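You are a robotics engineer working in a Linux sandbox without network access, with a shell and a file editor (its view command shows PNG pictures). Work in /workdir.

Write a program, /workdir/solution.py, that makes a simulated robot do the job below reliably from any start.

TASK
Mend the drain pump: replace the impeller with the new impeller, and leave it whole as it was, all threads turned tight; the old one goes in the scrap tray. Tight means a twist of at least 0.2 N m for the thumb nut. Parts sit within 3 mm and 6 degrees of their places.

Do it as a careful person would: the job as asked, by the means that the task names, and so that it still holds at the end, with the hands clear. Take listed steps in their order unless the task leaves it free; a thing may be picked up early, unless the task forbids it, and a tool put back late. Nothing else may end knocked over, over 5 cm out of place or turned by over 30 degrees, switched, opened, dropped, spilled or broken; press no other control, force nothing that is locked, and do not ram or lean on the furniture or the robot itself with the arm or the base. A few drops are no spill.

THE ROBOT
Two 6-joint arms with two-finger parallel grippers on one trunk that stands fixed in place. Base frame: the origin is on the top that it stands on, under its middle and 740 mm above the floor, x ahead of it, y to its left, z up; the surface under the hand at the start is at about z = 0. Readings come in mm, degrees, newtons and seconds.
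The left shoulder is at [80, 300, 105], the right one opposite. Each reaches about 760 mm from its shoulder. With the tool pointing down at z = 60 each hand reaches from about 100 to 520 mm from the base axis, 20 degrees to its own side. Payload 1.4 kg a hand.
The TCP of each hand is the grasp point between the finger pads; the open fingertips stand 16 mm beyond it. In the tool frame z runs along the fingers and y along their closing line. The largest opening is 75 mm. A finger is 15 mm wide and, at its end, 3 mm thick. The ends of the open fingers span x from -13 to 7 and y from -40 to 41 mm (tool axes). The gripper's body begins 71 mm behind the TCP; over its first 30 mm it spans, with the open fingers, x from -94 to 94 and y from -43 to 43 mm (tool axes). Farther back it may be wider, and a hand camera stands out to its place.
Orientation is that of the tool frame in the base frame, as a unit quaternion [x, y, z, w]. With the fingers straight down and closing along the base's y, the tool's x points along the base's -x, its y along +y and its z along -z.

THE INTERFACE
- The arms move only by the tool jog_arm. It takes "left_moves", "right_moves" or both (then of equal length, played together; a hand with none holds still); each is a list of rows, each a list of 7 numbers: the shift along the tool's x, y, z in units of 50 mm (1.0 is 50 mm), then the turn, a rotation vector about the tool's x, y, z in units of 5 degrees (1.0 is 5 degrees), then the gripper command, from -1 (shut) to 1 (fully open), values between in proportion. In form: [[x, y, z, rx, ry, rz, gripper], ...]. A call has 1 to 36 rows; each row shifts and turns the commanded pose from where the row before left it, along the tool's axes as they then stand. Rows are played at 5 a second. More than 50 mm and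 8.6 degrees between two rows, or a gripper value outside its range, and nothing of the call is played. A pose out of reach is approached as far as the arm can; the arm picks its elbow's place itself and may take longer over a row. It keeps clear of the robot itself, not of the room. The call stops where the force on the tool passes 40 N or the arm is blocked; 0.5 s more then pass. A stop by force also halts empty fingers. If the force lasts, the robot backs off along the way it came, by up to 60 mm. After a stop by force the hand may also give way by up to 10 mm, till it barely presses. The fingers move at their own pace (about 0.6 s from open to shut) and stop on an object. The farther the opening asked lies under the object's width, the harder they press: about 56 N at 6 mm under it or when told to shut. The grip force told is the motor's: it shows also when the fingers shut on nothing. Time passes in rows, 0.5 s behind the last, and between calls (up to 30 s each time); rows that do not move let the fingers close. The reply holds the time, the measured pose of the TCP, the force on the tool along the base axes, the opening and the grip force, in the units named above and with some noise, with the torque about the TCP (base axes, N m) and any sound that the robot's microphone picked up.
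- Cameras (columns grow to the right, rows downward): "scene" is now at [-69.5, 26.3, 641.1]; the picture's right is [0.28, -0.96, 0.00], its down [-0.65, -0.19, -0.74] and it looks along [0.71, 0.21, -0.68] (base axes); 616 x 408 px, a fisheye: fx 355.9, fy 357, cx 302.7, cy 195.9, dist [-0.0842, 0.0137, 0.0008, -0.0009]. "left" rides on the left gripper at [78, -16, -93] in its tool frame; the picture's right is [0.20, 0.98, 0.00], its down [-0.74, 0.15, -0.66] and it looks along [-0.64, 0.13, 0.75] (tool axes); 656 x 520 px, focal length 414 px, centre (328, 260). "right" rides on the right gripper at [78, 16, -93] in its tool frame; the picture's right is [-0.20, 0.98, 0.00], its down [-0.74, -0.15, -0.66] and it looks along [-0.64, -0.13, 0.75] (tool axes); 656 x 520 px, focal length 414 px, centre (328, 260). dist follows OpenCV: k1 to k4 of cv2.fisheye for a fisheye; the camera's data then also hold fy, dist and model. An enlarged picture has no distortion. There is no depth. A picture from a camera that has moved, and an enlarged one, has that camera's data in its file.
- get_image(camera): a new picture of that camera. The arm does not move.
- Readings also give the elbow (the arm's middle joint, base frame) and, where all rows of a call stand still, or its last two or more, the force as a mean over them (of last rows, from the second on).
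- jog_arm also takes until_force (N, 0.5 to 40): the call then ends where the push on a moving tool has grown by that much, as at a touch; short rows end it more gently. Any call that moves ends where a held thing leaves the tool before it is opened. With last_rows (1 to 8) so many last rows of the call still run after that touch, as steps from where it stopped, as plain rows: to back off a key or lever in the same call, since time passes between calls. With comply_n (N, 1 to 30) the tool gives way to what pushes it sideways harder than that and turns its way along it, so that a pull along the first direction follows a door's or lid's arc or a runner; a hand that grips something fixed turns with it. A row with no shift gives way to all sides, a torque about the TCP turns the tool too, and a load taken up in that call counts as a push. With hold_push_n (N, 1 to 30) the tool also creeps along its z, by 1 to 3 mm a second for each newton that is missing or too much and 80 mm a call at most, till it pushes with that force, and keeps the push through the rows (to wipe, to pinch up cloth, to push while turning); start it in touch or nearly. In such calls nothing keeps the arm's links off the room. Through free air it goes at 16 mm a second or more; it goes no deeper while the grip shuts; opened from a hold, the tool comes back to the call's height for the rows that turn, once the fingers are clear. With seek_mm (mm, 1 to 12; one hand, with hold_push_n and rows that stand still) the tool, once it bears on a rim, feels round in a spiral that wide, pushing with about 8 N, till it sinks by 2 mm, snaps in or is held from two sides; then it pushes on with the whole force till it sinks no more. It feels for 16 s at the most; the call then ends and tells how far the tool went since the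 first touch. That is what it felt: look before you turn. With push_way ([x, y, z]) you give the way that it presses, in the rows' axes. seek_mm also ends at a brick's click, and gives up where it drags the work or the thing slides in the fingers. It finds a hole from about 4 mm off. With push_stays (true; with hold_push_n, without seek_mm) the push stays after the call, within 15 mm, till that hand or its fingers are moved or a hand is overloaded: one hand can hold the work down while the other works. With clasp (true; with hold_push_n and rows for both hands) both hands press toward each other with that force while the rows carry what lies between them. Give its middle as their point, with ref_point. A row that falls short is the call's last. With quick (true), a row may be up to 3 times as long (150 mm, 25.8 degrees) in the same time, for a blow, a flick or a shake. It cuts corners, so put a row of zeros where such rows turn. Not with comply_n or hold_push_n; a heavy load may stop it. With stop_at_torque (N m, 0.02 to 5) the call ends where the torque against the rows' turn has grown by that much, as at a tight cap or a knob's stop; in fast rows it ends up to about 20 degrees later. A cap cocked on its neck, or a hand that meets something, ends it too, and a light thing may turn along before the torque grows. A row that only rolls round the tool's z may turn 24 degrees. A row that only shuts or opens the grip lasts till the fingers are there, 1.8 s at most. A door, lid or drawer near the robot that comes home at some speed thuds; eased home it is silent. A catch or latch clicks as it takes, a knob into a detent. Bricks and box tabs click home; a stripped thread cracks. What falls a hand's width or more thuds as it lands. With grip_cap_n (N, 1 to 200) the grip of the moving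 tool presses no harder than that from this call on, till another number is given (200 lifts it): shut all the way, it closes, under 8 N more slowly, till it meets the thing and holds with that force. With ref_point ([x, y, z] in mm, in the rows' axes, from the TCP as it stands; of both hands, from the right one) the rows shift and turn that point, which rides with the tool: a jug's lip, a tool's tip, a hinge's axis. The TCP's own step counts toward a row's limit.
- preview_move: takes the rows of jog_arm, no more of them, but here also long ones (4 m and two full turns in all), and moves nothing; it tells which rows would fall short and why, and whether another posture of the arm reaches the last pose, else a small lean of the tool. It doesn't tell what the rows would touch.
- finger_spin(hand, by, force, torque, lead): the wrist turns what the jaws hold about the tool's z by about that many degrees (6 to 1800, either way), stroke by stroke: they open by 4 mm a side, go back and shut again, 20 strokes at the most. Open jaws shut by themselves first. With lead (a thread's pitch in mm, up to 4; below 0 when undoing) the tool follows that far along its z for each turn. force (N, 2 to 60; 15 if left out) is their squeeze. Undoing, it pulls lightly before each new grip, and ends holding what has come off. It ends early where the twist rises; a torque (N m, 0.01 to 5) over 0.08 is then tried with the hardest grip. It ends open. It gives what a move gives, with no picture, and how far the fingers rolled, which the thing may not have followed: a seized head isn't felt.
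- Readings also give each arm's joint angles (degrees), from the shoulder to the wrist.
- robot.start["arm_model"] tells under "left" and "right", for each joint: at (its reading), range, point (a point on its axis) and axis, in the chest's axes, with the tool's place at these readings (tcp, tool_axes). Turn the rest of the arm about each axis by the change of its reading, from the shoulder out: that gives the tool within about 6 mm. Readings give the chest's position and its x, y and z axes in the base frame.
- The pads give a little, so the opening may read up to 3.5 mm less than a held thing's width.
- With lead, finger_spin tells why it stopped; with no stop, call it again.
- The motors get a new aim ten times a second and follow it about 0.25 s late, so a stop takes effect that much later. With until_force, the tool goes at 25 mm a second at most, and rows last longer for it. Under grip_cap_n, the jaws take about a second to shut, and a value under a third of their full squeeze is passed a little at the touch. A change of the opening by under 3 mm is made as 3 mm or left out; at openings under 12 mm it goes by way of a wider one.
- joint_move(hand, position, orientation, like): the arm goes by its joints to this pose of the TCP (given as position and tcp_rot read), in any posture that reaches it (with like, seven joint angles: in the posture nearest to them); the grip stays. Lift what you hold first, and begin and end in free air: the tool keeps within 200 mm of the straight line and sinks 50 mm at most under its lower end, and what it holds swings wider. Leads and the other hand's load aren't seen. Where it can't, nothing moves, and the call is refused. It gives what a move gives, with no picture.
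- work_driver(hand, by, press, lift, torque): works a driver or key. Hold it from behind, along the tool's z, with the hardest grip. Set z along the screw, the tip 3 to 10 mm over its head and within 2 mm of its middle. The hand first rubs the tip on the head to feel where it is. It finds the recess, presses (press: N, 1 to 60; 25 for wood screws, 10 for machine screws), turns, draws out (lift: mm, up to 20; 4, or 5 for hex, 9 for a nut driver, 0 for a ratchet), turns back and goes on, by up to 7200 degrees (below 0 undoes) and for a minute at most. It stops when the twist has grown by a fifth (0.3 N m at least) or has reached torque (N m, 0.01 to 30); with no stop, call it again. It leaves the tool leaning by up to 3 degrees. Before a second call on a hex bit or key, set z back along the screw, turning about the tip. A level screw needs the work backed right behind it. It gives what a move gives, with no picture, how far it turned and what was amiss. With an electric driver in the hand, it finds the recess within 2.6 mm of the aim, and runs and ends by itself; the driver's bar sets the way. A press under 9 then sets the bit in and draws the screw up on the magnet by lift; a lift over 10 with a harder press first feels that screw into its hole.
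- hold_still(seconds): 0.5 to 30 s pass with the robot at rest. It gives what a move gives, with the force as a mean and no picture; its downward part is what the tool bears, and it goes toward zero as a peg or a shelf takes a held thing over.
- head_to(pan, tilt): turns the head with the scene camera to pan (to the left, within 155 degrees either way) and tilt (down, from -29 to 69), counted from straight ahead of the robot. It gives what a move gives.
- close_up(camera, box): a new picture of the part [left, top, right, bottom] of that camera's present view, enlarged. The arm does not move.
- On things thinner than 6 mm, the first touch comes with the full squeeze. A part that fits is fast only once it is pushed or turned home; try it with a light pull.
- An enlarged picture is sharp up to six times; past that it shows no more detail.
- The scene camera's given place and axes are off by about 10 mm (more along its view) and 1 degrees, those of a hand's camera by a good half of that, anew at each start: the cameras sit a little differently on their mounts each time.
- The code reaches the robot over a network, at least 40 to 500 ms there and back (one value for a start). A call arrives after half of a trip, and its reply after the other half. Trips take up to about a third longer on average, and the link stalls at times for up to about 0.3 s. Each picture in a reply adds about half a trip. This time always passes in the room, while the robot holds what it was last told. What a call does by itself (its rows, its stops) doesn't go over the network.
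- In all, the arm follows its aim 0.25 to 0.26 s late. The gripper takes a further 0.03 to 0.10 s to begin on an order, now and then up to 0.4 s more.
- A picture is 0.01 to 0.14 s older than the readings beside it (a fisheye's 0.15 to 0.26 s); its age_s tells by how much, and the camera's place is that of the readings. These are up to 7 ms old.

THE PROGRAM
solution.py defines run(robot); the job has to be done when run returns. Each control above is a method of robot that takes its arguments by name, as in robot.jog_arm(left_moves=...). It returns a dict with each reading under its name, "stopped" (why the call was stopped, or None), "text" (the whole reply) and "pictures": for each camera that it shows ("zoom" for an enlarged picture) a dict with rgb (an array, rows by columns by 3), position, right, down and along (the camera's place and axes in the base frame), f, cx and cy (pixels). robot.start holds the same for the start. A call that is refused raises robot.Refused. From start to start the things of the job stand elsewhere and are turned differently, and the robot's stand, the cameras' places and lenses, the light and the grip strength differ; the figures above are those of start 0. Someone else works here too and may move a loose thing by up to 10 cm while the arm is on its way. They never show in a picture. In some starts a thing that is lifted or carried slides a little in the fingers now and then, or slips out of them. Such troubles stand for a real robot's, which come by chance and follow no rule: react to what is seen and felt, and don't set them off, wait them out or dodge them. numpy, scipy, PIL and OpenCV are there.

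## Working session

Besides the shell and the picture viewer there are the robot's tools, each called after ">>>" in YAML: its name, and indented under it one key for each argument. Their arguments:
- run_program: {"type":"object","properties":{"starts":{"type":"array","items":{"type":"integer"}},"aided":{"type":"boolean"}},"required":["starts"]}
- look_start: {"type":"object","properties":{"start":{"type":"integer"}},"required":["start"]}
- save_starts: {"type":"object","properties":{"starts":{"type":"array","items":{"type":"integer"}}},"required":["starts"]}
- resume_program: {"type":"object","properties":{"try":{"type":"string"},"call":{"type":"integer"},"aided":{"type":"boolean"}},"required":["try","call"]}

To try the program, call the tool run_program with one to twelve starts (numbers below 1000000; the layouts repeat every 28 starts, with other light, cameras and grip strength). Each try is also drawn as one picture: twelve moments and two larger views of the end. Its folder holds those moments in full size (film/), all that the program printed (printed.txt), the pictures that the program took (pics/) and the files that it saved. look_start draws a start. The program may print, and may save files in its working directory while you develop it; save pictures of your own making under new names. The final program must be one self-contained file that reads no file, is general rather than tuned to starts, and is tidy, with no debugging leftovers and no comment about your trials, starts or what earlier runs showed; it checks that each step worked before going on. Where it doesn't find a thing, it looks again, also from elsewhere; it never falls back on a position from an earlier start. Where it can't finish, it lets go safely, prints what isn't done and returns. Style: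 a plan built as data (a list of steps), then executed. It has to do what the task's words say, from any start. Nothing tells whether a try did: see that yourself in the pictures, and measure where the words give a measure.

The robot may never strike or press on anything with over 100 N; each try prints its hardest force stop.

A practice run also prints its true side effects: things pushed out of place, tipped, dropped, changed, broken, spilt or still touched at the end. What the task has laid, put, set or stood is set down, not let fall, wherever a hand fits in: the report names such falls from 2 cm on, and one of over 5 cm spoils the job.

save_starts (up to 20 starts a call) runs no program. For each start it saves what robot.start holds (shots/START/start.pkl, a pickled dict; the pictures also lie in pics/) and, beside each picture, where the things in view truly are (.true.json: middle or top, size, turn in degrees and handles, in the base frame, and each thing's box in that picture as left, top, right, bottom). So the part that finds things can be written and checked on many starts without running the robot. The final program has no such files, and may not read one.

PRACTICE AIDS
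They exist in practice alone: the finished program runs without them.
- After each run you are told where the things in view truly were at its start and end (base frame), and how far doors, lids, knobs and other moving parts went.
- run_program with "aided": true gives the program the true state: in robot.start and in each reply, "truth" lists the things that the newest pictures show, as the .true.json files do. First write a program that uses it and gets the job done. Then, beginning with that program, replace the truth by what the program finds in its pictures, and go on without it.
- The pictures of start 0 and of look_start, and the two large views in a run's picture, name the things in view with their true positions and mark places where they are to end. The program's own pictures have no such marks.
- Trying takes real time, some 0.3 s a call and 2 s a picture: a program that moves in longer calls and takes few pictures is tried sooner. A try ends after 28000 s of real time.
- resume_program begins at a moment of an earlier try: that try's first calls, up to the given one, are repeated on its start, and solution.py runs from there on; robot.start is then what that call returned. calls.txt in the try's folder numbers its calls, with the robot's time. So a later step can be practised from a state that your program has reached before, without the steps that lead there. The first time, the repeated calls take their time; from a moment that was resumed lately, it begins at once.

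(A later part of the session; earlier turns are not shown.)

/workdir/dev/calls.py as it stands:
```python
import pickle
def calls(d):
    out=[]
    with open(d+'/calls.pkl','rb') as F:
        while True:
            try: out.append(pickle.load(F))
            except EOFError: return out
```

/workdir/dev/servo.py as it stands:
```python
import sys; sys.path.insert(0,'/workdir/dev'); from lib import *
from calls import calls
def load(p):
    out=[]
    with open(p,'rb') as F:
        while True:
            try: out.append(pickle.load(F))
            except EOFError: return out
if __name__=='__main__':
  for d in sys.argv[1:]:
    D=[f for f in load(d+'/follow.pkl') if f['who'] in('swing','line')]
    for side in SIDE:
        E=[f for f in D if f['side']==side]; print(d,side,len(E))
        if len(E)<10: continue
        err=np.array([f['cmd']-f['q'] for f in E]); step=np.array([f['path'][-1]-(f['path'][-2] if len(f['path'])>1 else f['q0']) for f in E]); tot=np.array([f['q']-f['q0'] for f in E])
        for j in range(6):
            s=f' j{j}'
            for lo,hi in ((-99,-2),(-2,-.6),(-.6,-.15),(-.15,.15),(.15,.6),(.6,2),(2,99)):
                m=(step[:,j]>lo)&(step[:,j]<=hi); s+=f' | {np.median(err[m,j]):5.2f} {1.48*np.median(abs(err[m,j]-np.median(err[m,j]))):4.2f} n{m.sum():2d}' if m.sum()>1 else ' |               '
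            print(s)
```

```bash
cd /workdir && cat src/60_bench.py src/70_scout.py
```

```text
# ------------------------------------------------- the bench, and ways over it

OVER_TABLE, OVER_PUMP = 55, STUD_TOP + 12
TILTS = -25, -15, -5, 5, 10, 15, 20, 25, 30, 35
TILT_ENDS = -33, 41  # beyond these the hand meets the table
TOO_NEAR, WELL_CLEAR = 4, 20
LEAFLET_DOUBT = 12


def cramp(room):
    """What it costs to work with so many mm of room."""
    return np.exp(-max(room, TOO_NEAR) / 8) + (room < TOO_NEAR) * (10 + min(TOO_NEAR - room, 50) / 10)


class Bench:
    """What is known of the arms and the things, and the planning that goes by it."""

    def __init__(self, robot):
        self.robot, self.things = robot, the_things()
        self.arms = [Arm(robot, side) for side in SIDE]
        self.pump, self.head_error = self.things['pump'], np.eye(4)
        self.setbacks, self.chance = 0, np.random.default_rng(0)
        self.table_end = max(arm.pose[0, 3] for arm in self.arms)
        for part in self.things.values():
            if part.seat and part.name != 'new impeller':
                part.put(part.seat.pose, self.pump)

    def other(self, arm):
        return self.arms[arm is self.arms[0]]

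    def carried(self, carrier):
        return [thing for thing in self.things.values() if thing.on is carrier]

    def whole(self, thing, without=None):
        """A thing's shape with the parts that sit on it."""
        return sum((moved(part.shape, part.at) for part in self.carried(thing) if part is not without), thing.shape)

    def solids(self, without=None):
        return [solid for thing in self.carried(None) if thing.at is not None and thing is not without
                for solid in moved(self.whole(thing, without), thing.at)]

    def whim(self):
        """A random cost, so that a choice that led to a setback isn't simply made again."""
        return .3 * self.setbacks * self.chance.random()

    def clearance(self, arm, opening, solids, floor, other_q, load=()):
        """A function of an arm's readings: how far it is from the robot and from the solids that top a floor."""
        leaflet = self.things['leaflet']
        if leaflet.at is not None:
            solids = solids + moved(grown(LEAFLET[:1], LEAFLET_DOUBT), leaflet.at)
        hand = np.vstack([hand_balls(arm.side, round(opening)), *(thing.balls() for thing in load)])
        robot = Obstacles(STAND + arm_solids(self.other(arm).side, other_q))
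        room = Obstacles([rod('table', 2000, -200, -100), *(s for s in solids if bounds([s])[2, 1] > floor)])

        def clear(q):
            balls, joints = arm_balls(arm.side, q, hand)
            own = Obstacles([strut(*joints[:2], 47)]).gaps(balls[:len(hand)])
            true_balls = arm_balls(arm.side, q + arm.offsets, hand)[0]
            return min(own.min() + TOO_NEAR, robot.gaps(balls).min() + TOO_NEAR, room.gaps(true_balls).min())
        return clear

    def way_clearance(self, arm, other_q):
        solids = [rod('table', 2000, -100, 35), *self.solids()]
        if self.pump.at is not None:
            solids += moved([block('studs', both(STUD + 8), both(28), (0, STUD_TOP))], self.pump.at)
        return self.clearance(arm, max(arm.opening, arm.width), solids, 34, other_q, self.carried(arm))

    def resting(self, arm):
        """Readings that put an arm out of the way."""
        clear = self.way_clearance(arm, self.other(arm).q)
        swings = SIDE[arm.side] * np.array([30, 45, 15, 60, 0])
        options = [inverse(arm.side, pointing_down(arm_root(arm.side) + rz(a) @ [190, 0, 45], a, 10)) for a in swings]
        return max(options, key=lambda q: min(clear(q), 1.5 * WELL_CLEAR))

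    def over_pump(self, place):
        return (abs(act(inv(self.pump.at), place[:3, 3])[:2]) < [75, 50]).all()

    def lift(self, place):
        """How far a thing has to rise from a place before it can travel."""
        return (OVER_PUMP if self.over_pump(place) else OVER_TABLE) - place[2, 3]

    def room_at(self, arm, thing, place, heights=None):
        """A function of the tool's pose on a thing: the room for coming down to it at this place."""
        clear = self.clearance(arm, thing.grasp.opening, self.solids(thing), place[2, 3] + thing.grasp.tips + 1,
                               self.resting(self.other(arm)))

        def room(tool):
            path = [arm.joints(shift(z=z) @ place @ tool) for z in heights or np.linspace(0, self.lift(place), 3)]
            free = min([4 * (min(map(joint_room, path)) - 2.5),
                        *(abs(q - end).max() / 2 - 4 for q in path for end in arm.dead_ends)])
            return free if free < 0 else min(free, *map(clear, path))
        return room

    def choose_grasp(self, thing, goal, spins):
        """The arm and the tool's pose that best take a thing and, if it can be done, also bring it to its goal."""
        options = []
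        for arm in self.arms:
            here, there = self.room_at(arm, thing, thing.pose), spins and self.room_at(arm, thing, goal)
            far = sum(norm((T[:3, 3] - arm_root(arm.side))[:2]) ** 2 for T in (thing.pose, goal)) / 1e6
            for tilt in TILTS:
                arriving = lru_cache(None)(lambda yaw: cramp(there(thing.tool(yaw, tilt))))
                for yaw in thing.grasp.turns:
                    tool = thing.tool(yaw, tilt)
                    room = here(tool)
                    if room > TOO_NEAR / 2:
                        cost = 2 * cramp(room) + min((arriving((yaw + spin) % 360) for spin in spins), default=0)
                        roll = arm.joints(thing.pose @ tool)[5]
                        options.append((cost + far + ((tilt - 12) / 45) ** 2 + (roll / 400) ** 2 + self.whim(), arm, tool))
        if not options:
            raise Trouble(f'no hand can get at the {thing.name}')
        return min(options, key=lambda option: option[0])[1:]

    def choose_righting(self, thing):
        """How to take a fallen thing: its place, the arm, the tool's pose, and how far that hand can turn it back."""
        options = []
        for arm, spin in product(self.arms, range(0, 180, 20) if thing.tipped == 180 else [0]):
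            place = thing.pose @ frame(rz(spin))
            here = self.room_at(arm, thing, place)
            for (yaw, end), tilt in product(zip((180, 0), TILT_ENDS), np.linspace(*TILT_ENDS, 5)):
                tool, turn = thing.tool(yaw, tilt), min(thing.tipped, abs(end - tilt))
                room = here(tool)
                if room > TOO_NEAR / 2:
                    options.append((2 * cramp(room) - turn / 15 + (tilt / 100) ** 2 + self.whim(), place, arm, tool, turn))
        if not options:
            raise Trouble(f'no hand can get at the fallen {thing.name}')
        return min(options, key=lambda option: option[0])[1:]

    def choose_spin(self, thing, goal, spins):
        """The room for bringing a held thing to its goal, and the goal's best turn for that."""
        room, arm = self.room_at(thing.on, thing, goal), thing.on
        options = [(room(frame(rz(spin)) @ inv(thing.at)), goal @ frame(rz(spin))) for spin in spins]
        return min(options, key=lambda o: cramp(o[0]) + (arm.joints(o[1] @ inv(thing.at))[5] / 400) ** 2 + self.whim())

    def choose_spot(self, thing, near, arms):
        """A free place on the table for a held thing, not far from a point, and handy for these arms."""
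        spots = np.array(list(product(np.arange(110, self.table_end - 25, 20), range(-390, 391, 20), [8], [thing.radius])))
        free = Obstacles(self.solids(thing) + STAND).gaps(spots)
        reaches = np.array([norm(spots[:, :2] - arm_root(arm.side)[:2], 1) for arm in arms])
        costs = norm(spots[:, :2] - near[:2], 1) + 6 * np.maximum(60 - free, 0)
        costs += 3 * np.maximum(abs(reaches - 280) - 80, 0).sum(0) + 1000 * (free < 10)
        options = []
        for i in np.argsort(costs)[:150:3]:
            room, place = self.choose_spin(thing, standing(spots[i]), range(0, 360, 30))
            options.append((costs[i] / 200 + cramp(room), place))
            if room > WELL_CLEAR:
                break
        return min(options, key=lambda option: option[0])[1]

    def choose_strokes(self, nut):
        """The arm and tilt with the widest range of headings for turning a nut; that range, and a heading to come with."""
        options, seat = [], self.pump.at @ nut.seat.pose
        for arm, tilt in product(self.arms, (5, 10, 15)):
            turning, coming = self.room_at(arm, nut, seat, [2]), self.room_at(arm, nut, seat)
            way = act(inv(seat), arm_root(arm.side))
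            yaws = np.degrees(np.arctan2(-way[1], -way[0])) + np.arange(-105, 106, 7.5)
            good = np.array([turning(nut.tool(yaw, tilt)) > 8 + 3 * (self.setbacks % 3) for yaw in yaws])
            run = max(np.split(yaws, np.flatnonzero(np.diff(good)) + 1)[int(not good[0])::2], key=len, default=[0])
            room, entry = max((coming(nut.tool(yaw, tilt)), yaw) for yaw in run[::2])
            if run[-1] - run[0] >= 45 and room > TOO_NEAR:
                merit = run[-1] - run[0] - 2 * abs(tilt - 10) - norm(way[:2]) / 5
                options.append((merit, arm, tilt, run[0], run[-1], entry))
        if not options:
            raise Trouble(f'no hand can turn the {nut.name}')
        return max(options, key=lambda option: option[0])[1:]

    def choose_lookout(self, arm, point):
        """Readings at which an arm's camera looks at a point from a safe distance, or None."""
        clear = self.way_clearance(arm, self.resting(self.other(arm)))
        poses = [pointing_down([*point[:2], z] - rz(yaw) @ [far, 0, 0], yaw, tilt)
                 for yaw in range(0, 360, 15) for far, tilt in ((150, 10), (210, 10), (210, 25)) for z in (140, 170)]
        options = [q for q in map(arm.joints, poses) if joint_room(q) > 4 and abs(q[0]) < 100]
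        best = max(options, key=lambda q: min(clear(q), 50) - abs(q - arm.q).max() / 10, default=None)
        return best if best is not None and clear(best) > WELL_CLEAR else None

    def route(self, arm, goal):
        """The corners of an arm's way to a goal, well clear of everything once it is away from both ends."""
        clear, start = self.way_clearance(arm, self.other(arm).q), arm.q
        ends = [(q, clear(q) - 2) for q in (start, goal)]

        def free(a, b):
            steps = joint_steps(a, b, 2)
            return all(clear(q) >= min(WELL_CLEAR, *(room + abs(q - end).max() / 2 for end, room in ends))
                       for q in steps[::5] + steps)

        def length(vias):
            return sum(norm((b - a) * [2, 2, 2, 1, 1, .5]) for a, b in zip([start, *vias], [*vias, goal]))

        if free(start, goal):
            return [goal]
        vias = [start + (goal - start) * self.chance.choice([0, .5, 1]) + self.chance.normal(0, size, 6) * [1, 1, 1, 1, .2, 1]
                for size in np.linspace(4, 30, 200 * (1 + self.setbacks))]
        vias = sorted((q for q in vias if joint_room(q) > 3 and clear(q) > WELL_CLEAR), key=lambda q: length([q]))
        firsts, lasts = [], []
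        for q in vias:
            leaves, arrives = free(start, q), free(q, goal)
            if leaves and arrives:
                return [q, goal]
            firsts += [q] * leaves
            lasts += [q] * arrives
        for a, b in sorted(product(firsts, lasts), key=length)[:300]:
            if free(a, b):
                return [a, b, goal]
        raise Trouble(f'the {arm.side} arm has no clear way')


# --------------------------------------------------------- moving and seeing

HEAD_VIEWS = (0, 60), (55, 55), (-55, 55), (0, 38), (125, 64), (-125, 64)


class Scout(Bench):
    """Moves the arms over the bench, and keeps track of the things on it."""

    def way(self, arm, goal):
        """Readings, one for each row, that take an arm to a goal; it goes slower with a load."""
        corners, pace = [arm.q, *self.route(arm, goal)], 3 if self.carried(arm) else 5
        return [q for a, b in zip(corners, corners[1:]) for q in joint_steps(a, b, pace)]

    def swing(self, arm, goal):
        arm.follow(self.way(arm, goal))

    def rest(self, arm):
        goal = self.resting(arm)
        if abs(goal - arm.q).max() > 5:
            self.swing(arm, goal)

    def travel(self, arm, aim):
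        """Bring a tool to the pose that aim() gives, with a last look before it gets over the pump."""
        self.rest(self.other(arm))
        way = np.array(self.way(arm, arm.joints(aim())))
        far = [i for i, q in enumerate(way) if norm((forward(arm.side, q + arm.offsets) - aim())[:3, 3]) > 50]
        if far and self.over_pump(aim()):
            arm.follow(way[:far[-1] + 1])
            self.gauge(arm, 50)
            way = way[far[-1] + 1:] + arm.joints(aim()) - way[-1]
        arm.follow(way)
        arm.resume_command()

    def hover(self, arm, thing, tool):
        """Bring open fingers over a thing."""
        arm.opening = thing.grasp.opening
        self.travel(arm, lambda: shift(z=self.lift(thing.pose)) @ thing.pose @ tool)

    def head_views(self):
        for pan, tilt in HEAD_VIEWS:
            self.robot.head_to(pan=pan, tilt=tilt)
            view = View(self.robot, 'scene')
            view.camera = self.head_error @ view.camera
            yield view

    def hand_views(self, points):
        for point in points:
            for arm in sorted(self.arms, key=lambda arm: norm(arm_root(arm.side) - point)):
                arm.opening = arm.opening if self.carried(arm) else OPEN
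                q = self.choose_lookout(arm, point)
                if q is not None:
                    self.rest(self.other(arm))
                    self.swing(arm, q)
                    yield View(self.robot, arm.side, arm.pose @ arm.eye)

    def all_views(self, near):
        if near is not None:
            arm = min(self.arms, key=lambda arm: norm((arm.pose - near)[:3, 3]))
            yield View(self.robot, arm.side, arm.pose @ arm.eye)
            yield from self.hand_views([near[:3, 3]])
        for arm in self.arms:
            self.rest(arm)
        yield from self.head_views()
        yield from self.hand_views([act(self.pump.at, (x, y, 0)) for x, y in ((0, 100), (0, -100), (130, 0), (-130, 0))])
        yield from self.hand_views([np.array([x, y, 0]) for x, y in product((150, 350), (-400, -200, 200, 400))])

    def search(self, things, views, enough):
        """Look for those of the things whose place isn't known, in one view after another, till each scores enough."""
        scores = {thing: FOUND for thing in things if thing.at is None}
        while min(scores.values(), default=1) <= enough and (view := next(views, None)):
            arms = [solid for arm in self.arms if arm.side != view.name for solid in arm_solids(arm.side, arm.q)]
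            robot = [MAST, *grown(arms, -14)]
            for thing, score in scores.items():
                if score <= enough:
                    scores[thing] = self.search_view(thing, view, self.solids(thing) + robot, score)

    def search_view(self, thing, view, known, best):
        """Place a thing where it shows best in a view, if that beats the best score so far. Returns the new best."""
        tipped = thing.tipped
        for spot in view.spots(thing.cue, known)[:4]:
            data = view.close_up(spot, thing.radius + 40 + thing.cue.radius)
            for angle in thing.tips:
                thing.tip(angle)
                score, place = view.examine(data, thing, self.whole(thing), spot, known)
                refuted = view.name == 'scene' and any(norm((place - T)[:3, 3]) < 15 for T in thing.not_at)
                if score > best and not refuted:
                    best, tipped = score, angle
                    thing.put(place)
            if best > SURELY_FOUND:
                break
        thing.tip(tipped)
        return best

    def find(self, thing):
        """Make sure that a thing's place is known."""
        if thing.at is None and thing.last_seen is not None and self.over_pump(thing.last_seen):
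            self.search_seat(thing)
        self.search([thing], self.all_views(thing.last_seen), FOUND)
        if thing.at is None:
            raise Trouble(f'the {thing.name} is nowhere to be seen')

    def search_seat(self, part):
        """See whether a part that got away over the pump sits on it."""
        part.put(shift(z=part.seat.stays / 2) @ part.seat.pose, self.pump)
        try:
            arm, tool = self.choose_grasp(part, part.pose, ())
            self.hover(arm, part, tool)
            if not self.check_seat(arm, arm.look(), part, 50):
                part.put(None)
        except (Trouble, self.robot.Refused):
            part.put(None)
            raise

    def others(self, picture, *shown):
        return [(thing.shape, inv(picture.camera) @ thing.pose)
                for thing in self.things.values() if thing.at is not None and thing not in shown]

    def see(self, arm, picture, thing, wide, slack=0, without=None):
        """Sight a thing on the table with its parts; it may be so many pixels or mm from its place."""
        parts = [part for part in self.carried(thing) if part is not without]
        fit, thing.at = arm.sight(picture, self.whole(thing, without), thing.at, self.others(picture, thing, *parts),
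                                  wide, spread(slack, slack, 0, 0, 0, slack / 3))
        return fit.score > SEEN

    def faces_back(self, picture, thing):
        """Tells whether a housing's spout shows on the side opposite to where it is expected."""
        poses = [inv(picture.camera) @ thing.pose @ frame(rz(turn)) for turn in (0, 180)]
        ahead, back = (picture.support(picture.edges([thing.spout], T, [(thing.shape, T)])) for T in poses)
        return back > ahead + 15

    def measure(self, picture, thing, cov, loose_cov, turns):
        """The score and the pose of a thing in the frame of what carries it. It may have shifted or turned."""
        others, expected = self.others(picture, thing), inv(picture.camera) @ thing.pose
        fit = partial(picture.fit, partial(picture.edges, thing.shape, others=others), expected)
        best = fit(cov)
        for enough, *search in (SURELY_FOUND, 40, (.96, 1, 1.04), turns), (SEEN, 70):
            if best.score < enough:
                shifted = fit(loose_cov, *search)
                best = shifted if shifted.score > best.score + .05 else best
        return best.score, inv(thing.on.pose) @ picture.camera @ best.pose

    def measure_grip(self, thing, picture):
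        """Measure how a held thing sits in the fingers, where it may roll and pivot. Tells whether it shows there."""
        pivots = Rotation.from_rotvec(np.outer(range(-12, 13, 4), thing.at[1, :3]), degrees=True).as_matrix()
        turns = [pivot @ rz(roll) for pivot in pivots for roll in range(-28, 29, 4) if abs(roll) <= thing.period / 2]
        score, at = self.measure(picture, thing, spread(2, 2, 2, 1, 1, 1), spread(4, 4, 4, 3, 3, 3), turns)
        if score > SEEN:
            thing.at = at
        return score > SEEN

    def check_grip(self, thing, picture):
        if not thing.on.holds(thing) or not self.measure_grip(thing, picture):
            raise Trouble(f'the {thing.name} is not in the fingers as it should be')

    def gauge(self, arm, wide=30):
        """Sight the pump, and measure what the arm holds in the same picture. Tells whether the pump was seen."""
        picture = arm.look()
        seen = self.see(arm, picture, self.pump, wide)
        for thing in self.carried(arm):
            self.check_grip(thing, picture)
        return seen

    def check_seat(self, arm, picture, part, wide):
        """Measure how a part sits on the pump: an impeller's heading, or else the height. Tells whether it is there."""
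        if not self.see(arm, picture, self.pump, wide, without=part):
            raise Trouble('the pump is not seen')
        turns = map(rz, range(-30, 30, 10) if part.seat.pressed else [0])
        score, at = self.measure(picture, part, spread(.8, .8, 2, .3, .3, 3), spread(1, 1, 6, 1, 1, 4), turns)
        if score > SEEN and part.seat.pressed:
            part.at = frame(rz(heading(at)), part.at[:3, 3])
        elif score > SEEN:
            rise = at[2, 3] - part.seat.pose[2, 3]
            part.at = shift(z=max(rise, 0) if part.seat.stays or rise > HOME else 0) @ part.seat.pose
        return score > SEEN

    def sight_again(self, arm, thing, wide=30, slack=0):
        """Sight a thing on the table or a part on the pump; if it's gone, forget its place."""
        picture = arm.look(thing.cue.lens)
        if thing.on is self.pump:
            there = self.check_seat(arm, picture, thing, wide)
        else:
            there = self.see(arm, picture, thing, wide, slack)
        if not there:
            thing.not_at.append(thing.pose)
            thing.lose()
            raise Trouble(f'the {thing.name} is not where it was')
        if thing.spout and not thing.on and self.faces_back(picture, thing):
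            thing.at = thing.at @ frame(rz(180))
            raise Trouble(f'the {thing.name} faces the other way')
```

```bash
cd /workdir && cat src/75_skills.py src/80_plan.py; cat dev/drop.py dev/full.py
```

```text
# ------------------------------------------------------------------ the work

TIGHT = .38  # N m; the task's measure, with a margin for what the motors can feel


class Strokes:
    """An arm's turns round a nut, between a first and a last heading; toward the last one undoes it."""

    def __init__(self, nut, arm, tilt, first, last):
        self.nut, self.arm, self.tilt, self.first, self.last = nut, arm, tilt, first, last
        self.most = int(10 * 360 / (last - first))

    def turn(self, to, rise=0, **options):
        """Turn the tool to a heading. Returns False if a torque stopped it."""
        arm, nut, middle = self.arm, self.nut, (self.first + self.last) / 2
        now = middle + wrap(heading(inv(nut.pose) @ arm.pose) - 180 - middle)
        yaws = np.linspace(now, to, int(abs(to - now) / 22) + 2)[1:]
        path = [arm.joints(shift(z=rise) @ nut.pose @ nut.tool(yaw, self.tilt)) for yaw in yaws]
        return arm.follow(path, quick=True, **options)

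    def twists(self, start, end):
        """Tighten from one heading to another in small steps, and read the twist after each."""
        for yaw in np.arange(start - 7.5, end, -7.5):
            self.turn(yaw)
            yield self.arm.moment[2]


class Mechanic(Scout):
    """The steps of the job. Each goes on from whatever state it finds, and raises Trouble if it didn't work."""

    def look_round(self, *things):
        self.search(things, self.head_views(), SURELY_FOUND)
        if self.pump.at is None:
            for arm in self.arms:
                self.rest(arm)
            raise Trouble('the pump is nowhere to be seen')

    def get_bearings(self):
        """Measure each hand's camera and, by the pump, the errors of each arm and of the head."""
        for arm in self.arms:
            arm.resume_command()
            self.rest(arm)
        arms = sorted(self.arms, key=lambda arm: norm(arm_root(arm.side) - self.pump.at[:3, 3]))
        for arm in arms:
            if arm.eye is arm.mount:
                arm.find_eye()
            lookout, before = self.choose_lookout(arm, self.pump.at[:3, 3]), self.pump.at
            if lookout is not None:
                self.rest(self.other(arm))
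                self.swing(arm, lookout)
                if arm.eye is arm.mount and not arm.find_eye():
                    raise Trouble(f'the {arm.side} camera does not show its fingers well')
                if not self.see(arm, arm.look(), self.pump, 110, 25 if arm is arms[0] else 5):
                    raise Trouble('the pump is not where it seemed to be')
            error = self.pump.at @ inv(before)
            self.head_error = error @ self.head_error
            for thing in self.carried(None):
                if thing.at is not None and thing is not self.pump:
                    thing.put(error @ thing.at)

    def come_down(self, arm, thing, tool):
        """Bring open fingers round a thing, sighting it on the way."""
        def at(height):
            return shift(z=height) @ thing.pose @ tool

        self.hover(arm, thing, tool)
        self.sight_again(arm, thing, 60, 12)
        if self.room_at(arm, thing, thing.pose)(tool) < 0:
            raise Trouble(f'the {thing.name} has to be taken another way')
        above, top = thing.box[2, 1] - thing.grasp.tips + 6, self.lift(thing.pose)
        if top > above + 12 or arm.miss(at(top))[1] > 3:
            arm.line(at(min(above, top)))
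            self.sight_again(arm, thing, slack=1)
        arm.line(at(0), 8)
        self.sight_again(arm, thing, slack=1)
        if arm.pose[2, 3] > at(7)[2, 3]:
            raise Trouble(f'the fingers do not get round the {thing.name}')
        arm.nudge(at(0), 1.2)

    def take(self, thing, goal=None, spins=()):
        """Get hold of a thing, if possible so that it can be brought to a goal."""
        self.stand_up(thing)
        if thing.on not in self.arms:
            self.pick_up(thing, *self.choose_grasp(thing, thing.pose if goal is None else goal, spins))

    def stand_up(self, thing):
        """Find a thing and, if it has fallen over, turn it back as far at a time as the table lets a hand tilt."""
        for _ in range(5):
            self.find(thing)
            if not thing.tipped:
                return
            if not thing.on:
                thing.at, arm, tool, turn = self.choose_righting(thing)
                self.pick_up(thing, arm, tool)
                thing.tip(thing.tipped - turn)
            self.park(thing, thing.pose)
        raise Trouble(f'the {thing.name} does not stay upright')

    def pick_up(self, thing, arm, tool):
        self.come_down(arm, thing, tool)
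        arm.grip(thing)
        tool = arm.pose
        if not arm.pull(thing.grasp.pull):
            raise Trouble(f'the {thing.name} does not come off')
        self.lift_off(arm, thing, tool)

    def lift_off(self, arm, thing, tool):
        """Lift a thing that was gripped with the tool at this pose, and has come free."""
        place = thing.pose
        thing.put(inv(tool) @ place, arm)
        arm.line(shift(z=self.lift(place)) @ tool, 8)
        self.check_grip(thing, arm.look())

    def carry(self, thing, place):
        """Bring a held thing over a place."""
        self.travel(thing.on, lambda: shift(z=self.lift(place)) @ place @ inv(thing.at))

    def let_go(self, thing, place, on=None):
        arm = thing.on
        arm.relax()
        arm.fingers(thing.grasp.opening)
        thing.put(inv(on.pose) @ place if on else place, on)
        arm.line(shift(z=self.lift(place)) @ arm.pose, 12)

    def set_down(self, thing, place):
        """Stand a held thing on a place under it."""
        arm = thing.on
        self.measure_grip(thing, arm.look())
        if not arm.holds(thing) or abs(arm.lower(place @ inv(thing.at))) > 12:
            raise Trouble(f'the {thing.name} does not come down as it should')
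        self.let_go(thing, standing(thing.pose[:2, 3], heading(thing.pose), place[2, 3]))
        if thing.tipped:
            thing.lose()
        else:
            self.sight_again(arm, thing, slack=3)

    def park(self, thing, near, for_both=False):
        place = self.choose_spot(thing, near[:3, 3], self.arms if for_both else [thing.on])
        self.carry(thing, place)
        self.set_down(thing, place)

    def fetch(self, thing, goal, spins):
        """Bring a thing over a goal, by way of the table if no one grasp will do. Returns the goal as it is turned."""
        for again in range(3):
            self.take(thing, goal, spins)
            room, place = self.choose_spin(thing, goal, spins)
            if room > TOO_NEAR:
                self.carry(thing, place)
                return place
            self.park(thing, goal, for_both=again > 0)
        raise Trouble(f'no hand can bring the {thing.name} to its place')

    def set_aside(self, part):
        self.find(part)
        if part.on:
            self.take(part)
            self.park(part, self.pump.at)

    def scrap(self, part, tray):
        self.find(tray)
        self.find(part)
        if part.on or (abs(act(inv(tray.at), part.at[:3, 3])[:2]) > tray.box[:2, 1]).any():
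            self.fetch(part, tray.at @ shift(z=TRAY_FLOOR), ALL_ROUND)
            self.sight_again(part.on, tray, 60, 12)
            self.set_down(part, standing(tray.at[:2, 3], heading(part.pose), TRAY_FLOOR))

    def line_up(self, part, place):
        """Bring a held part to a place on the pump, the last bit straight down."""
        arm = part.on
        for height in 14, 5:
            if height == 5 or part.pose[2, 3] > place[2, 3] + height + 4:
                arm.line(shift(z=height) @ place @ inv(part.at), 8)
                self.gauge(arm)
        for _ in range(4):
            over = arm.raised(place @ inv(part.at), 5)
            if lean(part.pose) > 2.5:
                arm.line(over)
            elif arm.miss(over)[1] < .7:
                break
            arm.nudge(over, .45)
            self.gauge(arm)
        arm.line(arm.raised(arm.pose, place[2, 3] - part.pose[2, 3] - 3))

    def slip_on(self, part, seat):
        """Lower a held part over the studs or the shaft."""
        arm, meets, stays = part.on, part.seat.meets, part.seat.stays
        if not self.gauge(arm, 40):
            raise Trouble('the pump is not seen')
        error = np.zeros(3)
        for aside in (0, 0), (0, 0), (0, 0), (1.3, 0), (-1.3, 0), (0, 1.3), (0, -1.3):
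            place = shift(*error) @ seat @ shift(*aside)
            if part.pose[2, 3] > seat[2, 3] + meets - 10:
                self.line_up(part, place @ shift(z=meets))
            arm.lower(place @ shift(z=stays) @ inv(part.at), beyond=8)
            self.gauge(arm)
            rise = part.pose[2, 3] - seat[2, 3]
            if rise - error[2] < stays + NEARLY_HOME:
                return
            if abs(rise - meets) < 5:
                # It stands on the rim, whose height is known: so far is the camera's distance off.
                ray = (part.pose - arm.pose @ arm.eye)[:3, 3]
                error = ray * (rise - meets) / ray[2] * [.7, .7, 1]
        raise Trouble(f'the {part.name} does not go on')

    def press_home(self, part):
        arm, tool = part.on, part.on.pose
        with suppress(Trouble):
            for force in range(10, 53, 6):
                if 'snap' not in arm.heard:
                    arm.press(tool, force)
        if 'snap' not in arm.heard:
            raise Trouble(f'the {part.name} does not snap home')

    def fit(self, part):
        """Put a part on the pump; a nut is left loose on its stud."""
        self.find(part)
        if not part.in_place:
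            seat = self.fetch(part, self.pump.at @ part.seat.pose, range(0, 360, part.period))
            arm, arm.heard = part.on, ''
            self.slip_on(part, seat)
            if part.seat.pressed:
                self.press_home(part)
            self.let_go(part, seat @ shift(z=0 if part.seat.pressed else part.seat.stays), self.pump)
            self.sight_again(arm, part)
            if not part.in_place:
                raise Trouble(f'the {part.name} sits too high')

    def reach_nut(self, nut):
        """Bring open fingers round a nut on its stud."""
        arm, tilt, first, last, entry = self.choose_strokes(nut)
        self.come_down(arm, nut, nut.tool(entry, tilt))
        return Strokes(nut, arm, tilt, first, last)

    def regrip(self, strokes, yaw):
        """Open, turn back to a heading and measure the nut."""
        strokes.arm.opening = strokes.nut.grasp.opening
        strokes.turn(yaw, wait=3)
        self.sight_again(strokes.arm, strokes.nut)
        strokes.arm.nudge(strokes.nut.pose @ strokes.nut.tool(yaw, strokes.tilt), 2)
        strokes.arm.grip(strokes.nut)

    def leave_nut(self, strokes):
        strokes.nut.put(strokes.nut.seat.pose, self.pump)
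        self.withdraw(strokes.arm)

    def unscrew(self, nut):
        self.find(nut)
        if nut.on is self.pump:
            strokes = self.reach_nut(nut)
            arm = strokes.arm
            for _ in range(strokes.most):
                self.regrip(strokes, strokes.first)
                strokes.turn(strokes.last, 1)
                tool = arm.pose
                if nut.rise > nut.seat.stays - 2.2 and arm.holds(nut) and arm.pull(9):
                    return self.lift_off(arm, nut, tool)
            raise Trouble(f'the {nut.name} does not come off')

    def run_down(self, nut):
        self.fit(nut)
        strokes = self.reach_nut(nut)
        for _ in range(strokes.most):
            self.regrip(strokes, strokes.last)
            if not strokes.turn(strokes.first, -2, stop_at_torque=.35) and nut.rise < HOME:
                return self.leave_nut(strokes)
        raise Trouble(f'the {nut.name} does not run down its stud')

    def tighten(self, nut):
        strokes = self.reach_nut(nut)
        strokes.turn(strokes.last)
        idle = np.median(list(strokes.twists(strokes.last, strokes.last - 40)))
        for _ in range(4):
            self.regrip(strokes, strokes.last)
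            felt = []
            for twist_felt in strokes.twists(strokes.last, strokes.first):
                felt.append(twist_felt - idle)
                if len(felt) > 2 and np.mean(felt[-3:]) > TIGHT and nut.rise < HOME:
                    return self.leave_nut(strokes)
        raise Trouble(f'the {nut.name} does not get tight')

    def withdraw(self, arm):
        """Let go of anything that isn't carried, and rise clear of the work."""
        def rise():
            return self.lift(load[0].pose if load else arm.pose @ shift(z=22)) if self.pump.at is not None else 0

        load = self.carried(arm)
        if not load and arm.opening < arm.width - 2:
            arm.relax()
            arm.fingers(min(arm.width + 17, OPEN))
        if rise() > 3:
            arm.line(shift(z=rise()) @ arm.pose, 10)
            if rise() > 10:
                raise Trouble(f'the {arm.side} hand is caught')

    def recover(self):
        """After trouble: give up what was dropped or is stuck, get the hands clear, set down what sits badly."""
        for arm in self.arms:
            for thing in self.carried(arm):
                if not arm.holds(thing) or self.lift(thing.pose) > 8 and not arm.pull(40):
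                    thing.lose()
            self.withdraw(arm)
            for thing in self.carried(arm):
                if not self.measure_grip(thing, arm.look()):
                    self.park(thing, thing.pose)

    def clear_hands(self):
        for arm in self.arms:
            for thing in self.carried(arm):
                self.park(thing, thing.pose)
        for arm in self.arms:
            self.rest(arm)


# ------------------------------------------------------------------ the plan

PLAN = [
    (Mechanic.look_round, 'pump', 'scrap tray', 'leaflet', 'new impeller'),
    (Mechanic.get_bearings,),
    (Mechanic.find, 'scrap tray'),
    (Mechanic.find, 'new impeller'),
    (Mechanic.unscrew, 'first thumb nut'),
    (Mechanic.set_aside, 'first thumb nut'),
    (Mechanic.unscrew, 'second thumb nut'),
    (Mechanic.set_aside, 'second thumb nut'),
    (Mechanic.set_aside, 'lint chamber'),
    (Mechanic.set_aside, 'volute'),
    (Mechanic.scrap, 'old impeller', 'scrap tray'),
    (Mechanic.fit, 'new impeller'),
    (Mechanic.fit, 'volute'),
    (Mechanic.fit, 'lint chamber'),
    (Mechanic.run_down, 'first thumb nut'),
    (Mechanic.run_down, 'second thumb nut'),
    (Mechanic.tighten, 'second thumb nut'),
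    (Mechanic.tighten, 'first thumb nut'),
    (Mechanic.clear_hands,)]
TRIES = 12


def in_words(step):
    action, *names = step
    return f"{action.__name__.replace('_', ' ')} {', '.join(names)}".strip()


def attempt(mechanic, step):
    """Do a step, with fresh tries after trouble. Tells whether it worked."""
    action, *names = step
    for arm in mechanic.arms:
        arm.dead_ends.clear()
    for setbacks in range(TRIES):
        mechanic.setbacks = setbacks
        try:
            if setbacks:
                mechanic.recover()
            action(mechanic, *(mechanic.things[name] for name in names))
            return True
        except (Trouble, mechanic.robot.Refused) as trouble:
            print(f'{in_words(step)}: {trouble}')
    return False


def run(robot):
    mechanic = Mechanic(robot)
    for done, step in enumerate(PLAN):
        if not attempt(mechanic, step):
            attempt(mechanic, (Mechanic.recover,))
            attempt(mechanic, PLAN[-1])
            print('Not done:', '; '.join(map(in_words, PLAN[done:-1])))
            return
    print('The pump has its new impeller and is closed tight; the old one is in the scrap tray.')

def drop(m,t):
    m.take(t); arm=t.on; rng=np.random.default_rng(Rec.n)
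    place=m.choose_spot(t,np.array([300,0,0.]),m.arms); m.carry(t,place)
    for _ in range(60):
        T=pointing_down([*place[:2,3],rng.uniform(70,110)],heading(arm.pose)-180+rng.uniform(-40,40),rng.uniform(-10,40))@frame(rx(rng.uniform(-60,60)))
        q=arm.joints(T)
        if joint_room(q)>4 and m.way_clearance(arm,m.other(arm).q)(q)>20: m.swing(arm,q); break
    arm.fingers(50); t.lose(); m.robot.hold_still(seconds=1); m.withdraw(arm)
def run(robot):
    r=Rec(robot); m=Mechanic(r)
    for step in PLAN[:6]:
        if not attempt(m,step): print('GAVE UP'); return
    for name in ['first thumb nut','new impeller']*3+['first thumb nut']:
        if not attempt(m,(drop,name)): return
        if not attempt(m,(Mechanic.find,name)): return
        t=m.things[name]; tr=lambda:[(x['centre'],x['tilt']) for x in r.truth if x['name']==name.replace('first ','') and x['centre'][2]<60]
        print(name,'seen tipped',t.tipped,t.pose[:2,3].round(),'truth',tr())
        ok=attempt(m,(Mechanic.stand_up,name)); print('   stood up',ok,'truth',tr())
        if not ok: return

# development harness
_attempt,_run=attempt,run
def state(m): return dict(arms=[{a:b for a,b in x.__dict__.items() if a!='robot'} for x in m.arms],things={n:dict(at=t.at,on=None if t.on is None else getattr(t.on,'side',None) or t.on.name,last_seen=t.last_seen,not_at=t.not_at,tipped=t.tipped) for n,t in m.things.items()},head_error=m.head_error,table_end=m.table_end,n=Rec.n)
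def restore(robot,path):
    d=pickle.load(open(path,'rb')); m=Mechanic.__new__(Mechanic); m.robot=robot; m.things=the_things(); m.pump=m.things['pump']; m.head_error=d['head_error']; m.table_end=d['table_end']; m.arms=[]; m.setbacks=0; m.chance=np.random.default_rng(0); m.head_error=m.head_error if m.head_error.ndim==2 else shift(*m.head_error)
    for a in d['arms']: x=Arm.__new__(Arm); x.play=np.zeros(6); x.dead_ends=[]; x.__dict__.update(a); x.robot=robot; m.arms.append(x)
    for n,t in d['things'].items():
        m.things[n].tip(t.get('tipped',0)); m.things[n].__dict__.update(t); m.things[n].on={None:None,'left':m.arms[0],'right':m.arms[1],**m.things}[t['on']]
    Rec.n=d['n']; return m
_print=print
def print(*a,**k):
    _print(*a,**k)
    if not k: _print('!!',*a,file=LOGF,flush=True)
def attempt(m,step):
    i=PLAN.index(step) if step in PLAN else 99; keep(f'step{i}',**state(m)); log(f'==== STEP {i} {in_words(step)} at call {Rec.n} t{m.robot.last["t"]} wall {time.time()-T0:.0f}')
    ok=_attempt(m,step)
    log('   BELIEF',[(n[:9],t.pose[:3,3].round(1).tolist(),round(heading(t.pose))) for n,t in m.things.items() if t.at is not None]); log('   offsets',[a.offsets for a in m.arms])
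    if m.robot.truth: tell(m.robot,'')
    return ok
def traced(cls,*names):
    for name in names:
        def wrapit(f,name):
            def g(s,*a,**k):
                log('  >',name,*[getattr(x,'name',None) or getattr(x,'side','') for x in a]); r=f(s,*a,**k)
                if name in('gauge','check_grip') :
                    for t in s.things.values():
                        if t.on in s.arms and t.seat is not None and name=='gauge': log('    miss',untwist(inv(s.pump.at@t.seat.pose)@t.pose))
                elif name=='check_seat': log('  < seat',r,round(a[2].rise,2),[(t['centre'],t['yaw']) for t in s.robot.truth or [] if t['name'][-3:]==a[2].name[-3:] and t['centre'][2]>50])
                elif isinstance(r,(float,bool,tuple)): log('  <',name,[getattr(x,'side',x) if not isinstance(x,np.ndarray) else (x[:3,3].round(0),round(heading(x))) for x in r] if isinstance(r,tuple) else r)
                return r
            g.__name__=name; return g
        setattr(cls,name,wrapit(getattr(cls,name),name))
traced(Mechanic,'come_down','lift_off','carry','let_go','set_down','line_up','slip_on','press_home','withdraw','recover','gauge','check_seat','choose_grasp','choose_spin','choose_strokes','search_view','choose_righting','stand_up')
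_follow=Arm.follow
def _fo(s,path,*a,**k):
    q0=s.q.copy(); r=_follow(s,path,*a,**k)
    with open('follow.pkl','ab') as F: pickle.dump(dict(n=Rec.n,side=s.side,q0=q0,path=path,q=s.q,cmd=inverse(s.side,s.command),opening=s.opening,width=s.width,opts=k,who=sys._getframe(1).f_code.co_name),F)
    return r
Arm.follow=_fo
_sight=Arm.sight
def _si(s,picture,shape,place,*a,**k):
    o=s.offsets.copy(); fit,p=_sight(s,picture,shape,place,*a,**k)
    with open('sight.pkl','ab') as F: pickle.dump(dict(n=Rec.n,side=s.side,q=s.q,before=o,offsets=s.offsets,fit=tuple(fit),place=p,eye=s.eye,solids=len(shape),width=s.width,opening=s.opening),F)
    return fit,p
Arm.sight=_si
T0=time.time()
RESUME=None; UNTIL=99
def run(robot):
    r=Rec(robot)
    if RESUME is None and UNTIL==99: return _run(r)
    m=restore(r,RESUME) if RESUME else Mechanic(r); k=int(RESUME.split('step')[-1][:-4]) if RESUME else 0
    for step in PLAN[k:UNTIL]:
        if not attempt(m,step): print('GAVE UP'); return
    keep(f'step{UNTIL}',**state(m)); log('END at call',Rec.n)
```

```bash
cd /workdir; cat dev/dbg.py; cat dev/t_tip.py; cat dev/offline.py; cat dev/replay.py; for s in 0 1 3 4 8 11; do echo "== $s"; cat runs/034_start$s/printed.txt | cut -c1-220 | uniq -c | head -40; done
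```

```text
# development only: logging, overlays
import pickle, sys, time, os
np.set_printoptions(precision=2,suppress=True,linewidth=200)
LOGF=open('log.txt','a') if os.path.basename(os.getcwd()).count('_start') else sys.stdout
def log(*a): print(*a,file=LOGF,flush=True)
def overlay(pic,edges_at,fit,scale=1):
    im=cv2.resize((255*(pic.rgb/255.)**.8).astype('uint8'),None,fx=scale,fy=scale,interpolation=cv2.INTER_CUBIC)
    e=edges_at(fit.pose)
    if len(e.points):
        g,w=pic.match(e,2); ok=(norm(g-e.pixels,1)<1)&(w>0)
        for p,o in zip(e.pixels,ok): cv2.circle(im,tuple(int(x) for x in ((p+.5)*scale-.5)*16),12,(0,255,0) if o else (255,0,255),-1,cv2.LINE_AA,4)
    return im
class Rec:
    n=0; truth=None
    def __init__(s,robot):
        s.r=robot; s.start=robot.start; s.Refused=robot.Refused; s.calls=[]; s.last=robot.start; s.truth=robot.start.get('truth')
    def __getattr__(s,name):
        def f(**k):
            try: r=getattr(s.r,name)(**k)
            except s.Refused as e:
                log('REFUSED',name,e); raise
            Rec.n+=1
            e={a:b for a,b in r.items() if a!='pictures'}
            if r.get('truth'): s.truth=r['truth']
            with open('calls.pkl','ab') as F: pickle.dump((Rec.n,name,k,e),F)
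            h=k.get('hand') or ('left' if 'left_moves' in k else 'right' if 'right_moves' in k else None)
            opts={a:b for a,b in k.items() if not a.endswith('moves') and a not in('hand','position','orientation')}
            if h and h+'_position' in r:
                extra=[l for l in r['text'].split('\n') if not l.startswith(('t:','left_','right_','chest','head pan')) and 'joints allow' not in l]
                log(f"#{Rec.n} t{r['t']} {name[:6]} {h[0]} n{len(k.get(h+'_moves',[]))}",r[h+'_position'],'F',r[h+'_force'],r[h+'_moment'],'w',r[h+'_width'],r[h+'_grip_force'],opts or '',*extra)
                s.last=r
            else: log(f'#{Rec.n}',name,opts)
            for p in r.get('pictures',{}).values(): p['n']=Rec.n
            return r
        return f
_init=Picture.__init__
def _i(s,d,*a): _init(s,d,*a); s.n=d.get('n',0); s.k=0; s.data=d
Picture.__init__=_i
_fit=Picture.fit
def _f(s,edges_at,expected,cov,*a,**k):
    t=time.time(); f=_fit(s,edges_at,expected,cov,*a,**k); s.k+=1
    log(f'   fit {s.n}.{s.k} {sys._getframe(1).f_code.co_name} score {f.score:.2f} n {f.count} moved',untwist(inv(expected)@f.pose),'sd',np.sqrt(np.diag(f.cov)),f'{time.time()-t:.1f}s')
    if LOGF is not sys.stdout: cv2.imwrite(f'fit{s.n:04d}_{s.k}.jpg',overlay(s,edges_at,f)[...,::-1],[1,92])
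    return f
Picture.fit=_f
def true(robot,name): return [t for t in robot.truth if t['name']==name]
def tell(robot,*names):
    log('   TRUTH',[(t['name'],t['centre'],t['yaw'],t['tilt']) for t in robot.truth if 'centre' in t and any(n in t['name'] for n in names)])
def keep(name,**k): pickle.dump(k,open(name+'.pkl','wb'))
def keep_view(name,arm,pic,**k): keep(name,data=pic.data,camera=pic.camera,hidden=pic.hidden,eye=arm.eye,pose=arm.pose,width=arm.width,**k)
def save_arm(name,*arms,**k): keep(name,arms=[{a:b for a,b in x.__dict__.items() if a!='robot'} for x in arms],n=Rec.n,**k); log('SAVED',name,'at call',Rec.n)
def load_arm(path,robot):
    d=pickle.load(open(path,'rb')); out=[]
    for a in d['arms']: x=Arm.__new__(Arm); x.__dict__.update(a); x.robot=robot; out.append(x)
    Rec.n=d['n']; return out,d
def pumpshape(n):
    parts=[BASE,moved(VOLUTE,shift(z=65)),moved(CHAMBER,shift(z=95)),moved(NUT,shift(STUD,0,125)),moved(NUT,shift(-STUD,0,125))]
    return sum(parts[:n],[])
import sys; sys.path.insert(0,'/workdir/dev')
from replay import *
from offline import restore
d='/workdir/runs/033_start41'; P=pics(d); C={n:(name,k,e) for n,name,k,e in calls(d)}
ims=[]
for step,n,z,spot in (7,211,212,(405,-16,12)),(14,496,497,(320,72,12)),(14,496,499,(405,-16,12)),(14,509,510,(320,72,12)),(14,528,532,(320,72,12)):
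    m=restore(d+f'/step{step}.pkl'); side=C[n][1]['camera']
    v=View.__new__(View); v.name=side; v.data=loadpic(P[n])
    if side=='scene': v.camera=m.head_error@Picture(v.data).camera
    else:
        arm=[a for a in m.arms if a.side==side][0]
        last=max(k for k in C if k<n and side+'_position' in C[k][2]); arm.note(C[last][2]); v.camera=arm.pose@arm.eye
    t=m.things['first thumb nut']; t.put(None)
    for a in 0,44,90,180:
        t.tip(a); t0=time.time(); s,pl=v.examine(loadpic(P[z]),t,t.shape,np.array(spot,float),[]); print(n,z,a,round(s,2),pl[:2,3],round(heading(pl)),round(time.time()-t0,1))
        p=Picture(loadpic(P[z])); f=p.fit(lambda T:p.edges(t.shape,T),inv(v.camera)@pl,spread(25,25,20,1.5,1.5,10),30)
        ims.append(cv2.resize(overlay(p,lambda T:p.edges(t.shape,T),f.pose),(480,380)))
sheet(ims,'/tmp/m.png',4)
import sys; sys.path.insert(0,'/workdir/dev'); from lib import *
def restore(path):
    d=pickle.load(open(path,'rb')); m=Mechanic.__new__(Mechanic); m.robot=None; m.things=the_things(); m.pump=m.things['pump']; m.head_error=d['head_error']; m.table_end=d['table_end']; m.arms=[]; m.setbacks=0; m.chance=np.random.default_rng(0); m.head_error=m.head_error if m.head_error.ndim==2 else shift(*m.head_error)
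    for a in d['arms']: x=Arm.__new__(Arm); x.play=np.zeros(6); x.dead_ends=[]; x.__dict__.update(a); x.robot=None; m.arms.append(x)
    for n,t in d['things'].items():
        m.things[n].tip(t.get('tipped',0)); m.things[n].__dict__.update(t); m.things[n].on={None:None,'left':m.arms[0],'right':m.arms[1],**m.things}[t['on']]
    return m
import sys; sys.path.insert(0,'/workdir/dev'); from lib import *
from servo import load
from calls import calls
import glob
def pics(d):
    """call number -> picture file"""
    files=sorted(glob.glob(d+'/pics/*.png')); files=[f for f in files if not os.path.basename(f).startswith('000_')]
    ns=[n for n,name,k,e in calls(d) if name in('get_image','close_up')]
    assert len(ns)==len(files),(len(ns),len(files)); return dict(zip(ns,files))
def picture(f,s):
    p=Picture(loadpic(f)); p.camera=forward(s['side'],s['q']+s['offsets'])@s['eye']; hide_gripper(p,inv(s['eye']),s['width']); return p
== 0
      1 first thumb nut seen tipped 90 [-214. -401.] truth [([46.0, -185.0, 13.0], 89)]
      1 stand up first thumb nut: the first thumb nut is not where it was
     11 stand up first thumb nut: no hand can get at the fallen first thumb nut
      1    stood up False truth [([46.0, -186.0, 13.0], 90)]
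== 1
      1 first thumb nut seen tipped 0 [122.  17.] truth [([116.0, 28.0, 8.0], 180)]
      1    stood up True truth [([116.0, 28.0, 8.0], 180)]
      1 drop new impeller: the new impeller is not where it was
      1 new impeller seen tipped 0 [158. -99.] truth [([154.0, -89.0, 12.0], 0)]
      1    stood up True truth [([154.0, -89.0, 12.0], 0)]
      1 first thumb nut seen tipped 180 [140.  20.] truth []
      1 stand up first thumb nut: the left arm has no clear way
      1    stood up True truth [([126.0, 103.0, 8.0], 0)]
      1 new impeller seen tipped 127 [147. -52.] truth [([132.0, -47.0, 13.0], 127)]
      1    stood up True truth [([109.0, -64.0, 13.0], 127)]
      1 first thumb nut seen tipped 0 [148.  22.] truth [([131.0, 22.0, 8.0], 0)]
      1    stood up True truth [([131.0, 22.0, 8.0], 0)]
      1 drop new impeller: the new impeller is not where it was
      1 drop new impeller: the left arm cannot go on this way
      1 drop new impeller: the new impeller does not stay upright
      1 drop new impeller: the new impeller is not where it was
      1 new impeller seen tipped 0 [106. -64.] truth [([107.0, -64.0, 12.0], 0)]
      1    stood up True truth [([107.0, -64.0, 12.0], 0)]
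      1 first thumb nut seen tipped 90 [200. 613.] truth [([210.0, 96.0, 19.0], 90)]
      5 stand up first thumb nut: the first thumb nut is not where it was
      7 stand up first thumb nut: no hand can get at the fallen first thumb nut
      1    stood up False truth [([210.0, 96.0, 19.0], 90)]
== 3
      1 first thumb nut seen tipped 180 [163.  -8.] truth [([149.0, -5.0, 8.0], 180)]
      1 stand up first thumb nut: the first thumb nut is not in the fingers as it should be
      1    stood up True truth [([312.0, -120.0, 8.0], 0)]
      1 new impeller seen tipped 0 [147.  55.] truth [([142.0, 71.0, 12.0], 0)]
      1    stood up True truth [([142.0, 71.0, 12.0], 0)]
      1 first thumb nut seen tipped 0 [224. -96.] truth []
      1    stood up True truth []
      1 new impeller seen tipped 127 [91. 65.] truth [([142.0, 71.0, 12.0], 0)]
      1    stood up True truth [([142.0, 71.0, 12.0], 0)]
      1 drop first thumb nut: the first thumb nut is not where it was
      1 first thumb nut seen tipped 90 [147.  58.] truth [([135.0, 58.0, 13.0], 90)]
      1    stood up True truth [([117.0, 48.0, 8.0], 0)]
      1 new impeller seen tipped 0 [142. -10.] truth [([135.0, 4.0, 12.0], 0)]
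      1    stood up True truth [([135.0, 4.0, 12.0], 0)]
      1 first thumb nut seen tipped 0 [147.  47.] truth [([139.0, 50.0, 8.0], 180)]
      1    stood up True truth [([139.0, 50.0, 8.0], 180)]
== 4
      1 first thumb nut seen tipped 90 [492. 713.] truth [([167.0, -76.0, 10.0], 39)]
     12 stand up first thumb nut: no hand can get at the fallen first thumb nut
      1    stood up False truth [([167.0, -76.0, 10.0], 39)]
== 8
      1 first thumb nut seen tipped 0 [131.  22.] truth [([133.0, 24.0, 8.0], 0)]
      1    stood up True truth [([133.0, 24.0, 8.0], 0)]
      1 new impeller seen tipped 0 [139. -47.] truth [([140.0, -51.0, 12.0], 0)]
      1    stood up True truth [([140.0, -51.0, 12.0], 0)]
      1 first thumb nut seen tipped 0 [138.  36.] truth [([135.0, 39.0, 8.0], 0)]
      1    stood up True truth [([135.0, 39.0, 8.0], 0)]
      1 new impeller seen tipped 0 [139. -44.] truth [([135.0, -46.0, 12.0], 0)]
      1    stood up True truth [([135.0, -46.0, 12.0], 0)]
      1 first thumb nut seen tipped 90 [193. 631.] truth [([189.0, 6.0, 11.0], 165)]
      1 stand up first thumb nut: the first thumb nut is not where it was
     11 stand up first thumb nut: no hand can get at the fallen first thumb nut
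      1    stood up False truth [([189.0, 6.0, 11.0], 165)]
== 11
      1 first thumb nut seen tipped 90 [ 272. -611.] truth [([129.0, -106.0, 8.0], 180)]
      2 stand up first thumb nut: the first thumb nut is not where it was
     10 stand up first thumb nut: no hand can get at the fallen first thumb nut
      1    stood up False truth [([129.0, -106.0, 8.0], 180)]
```

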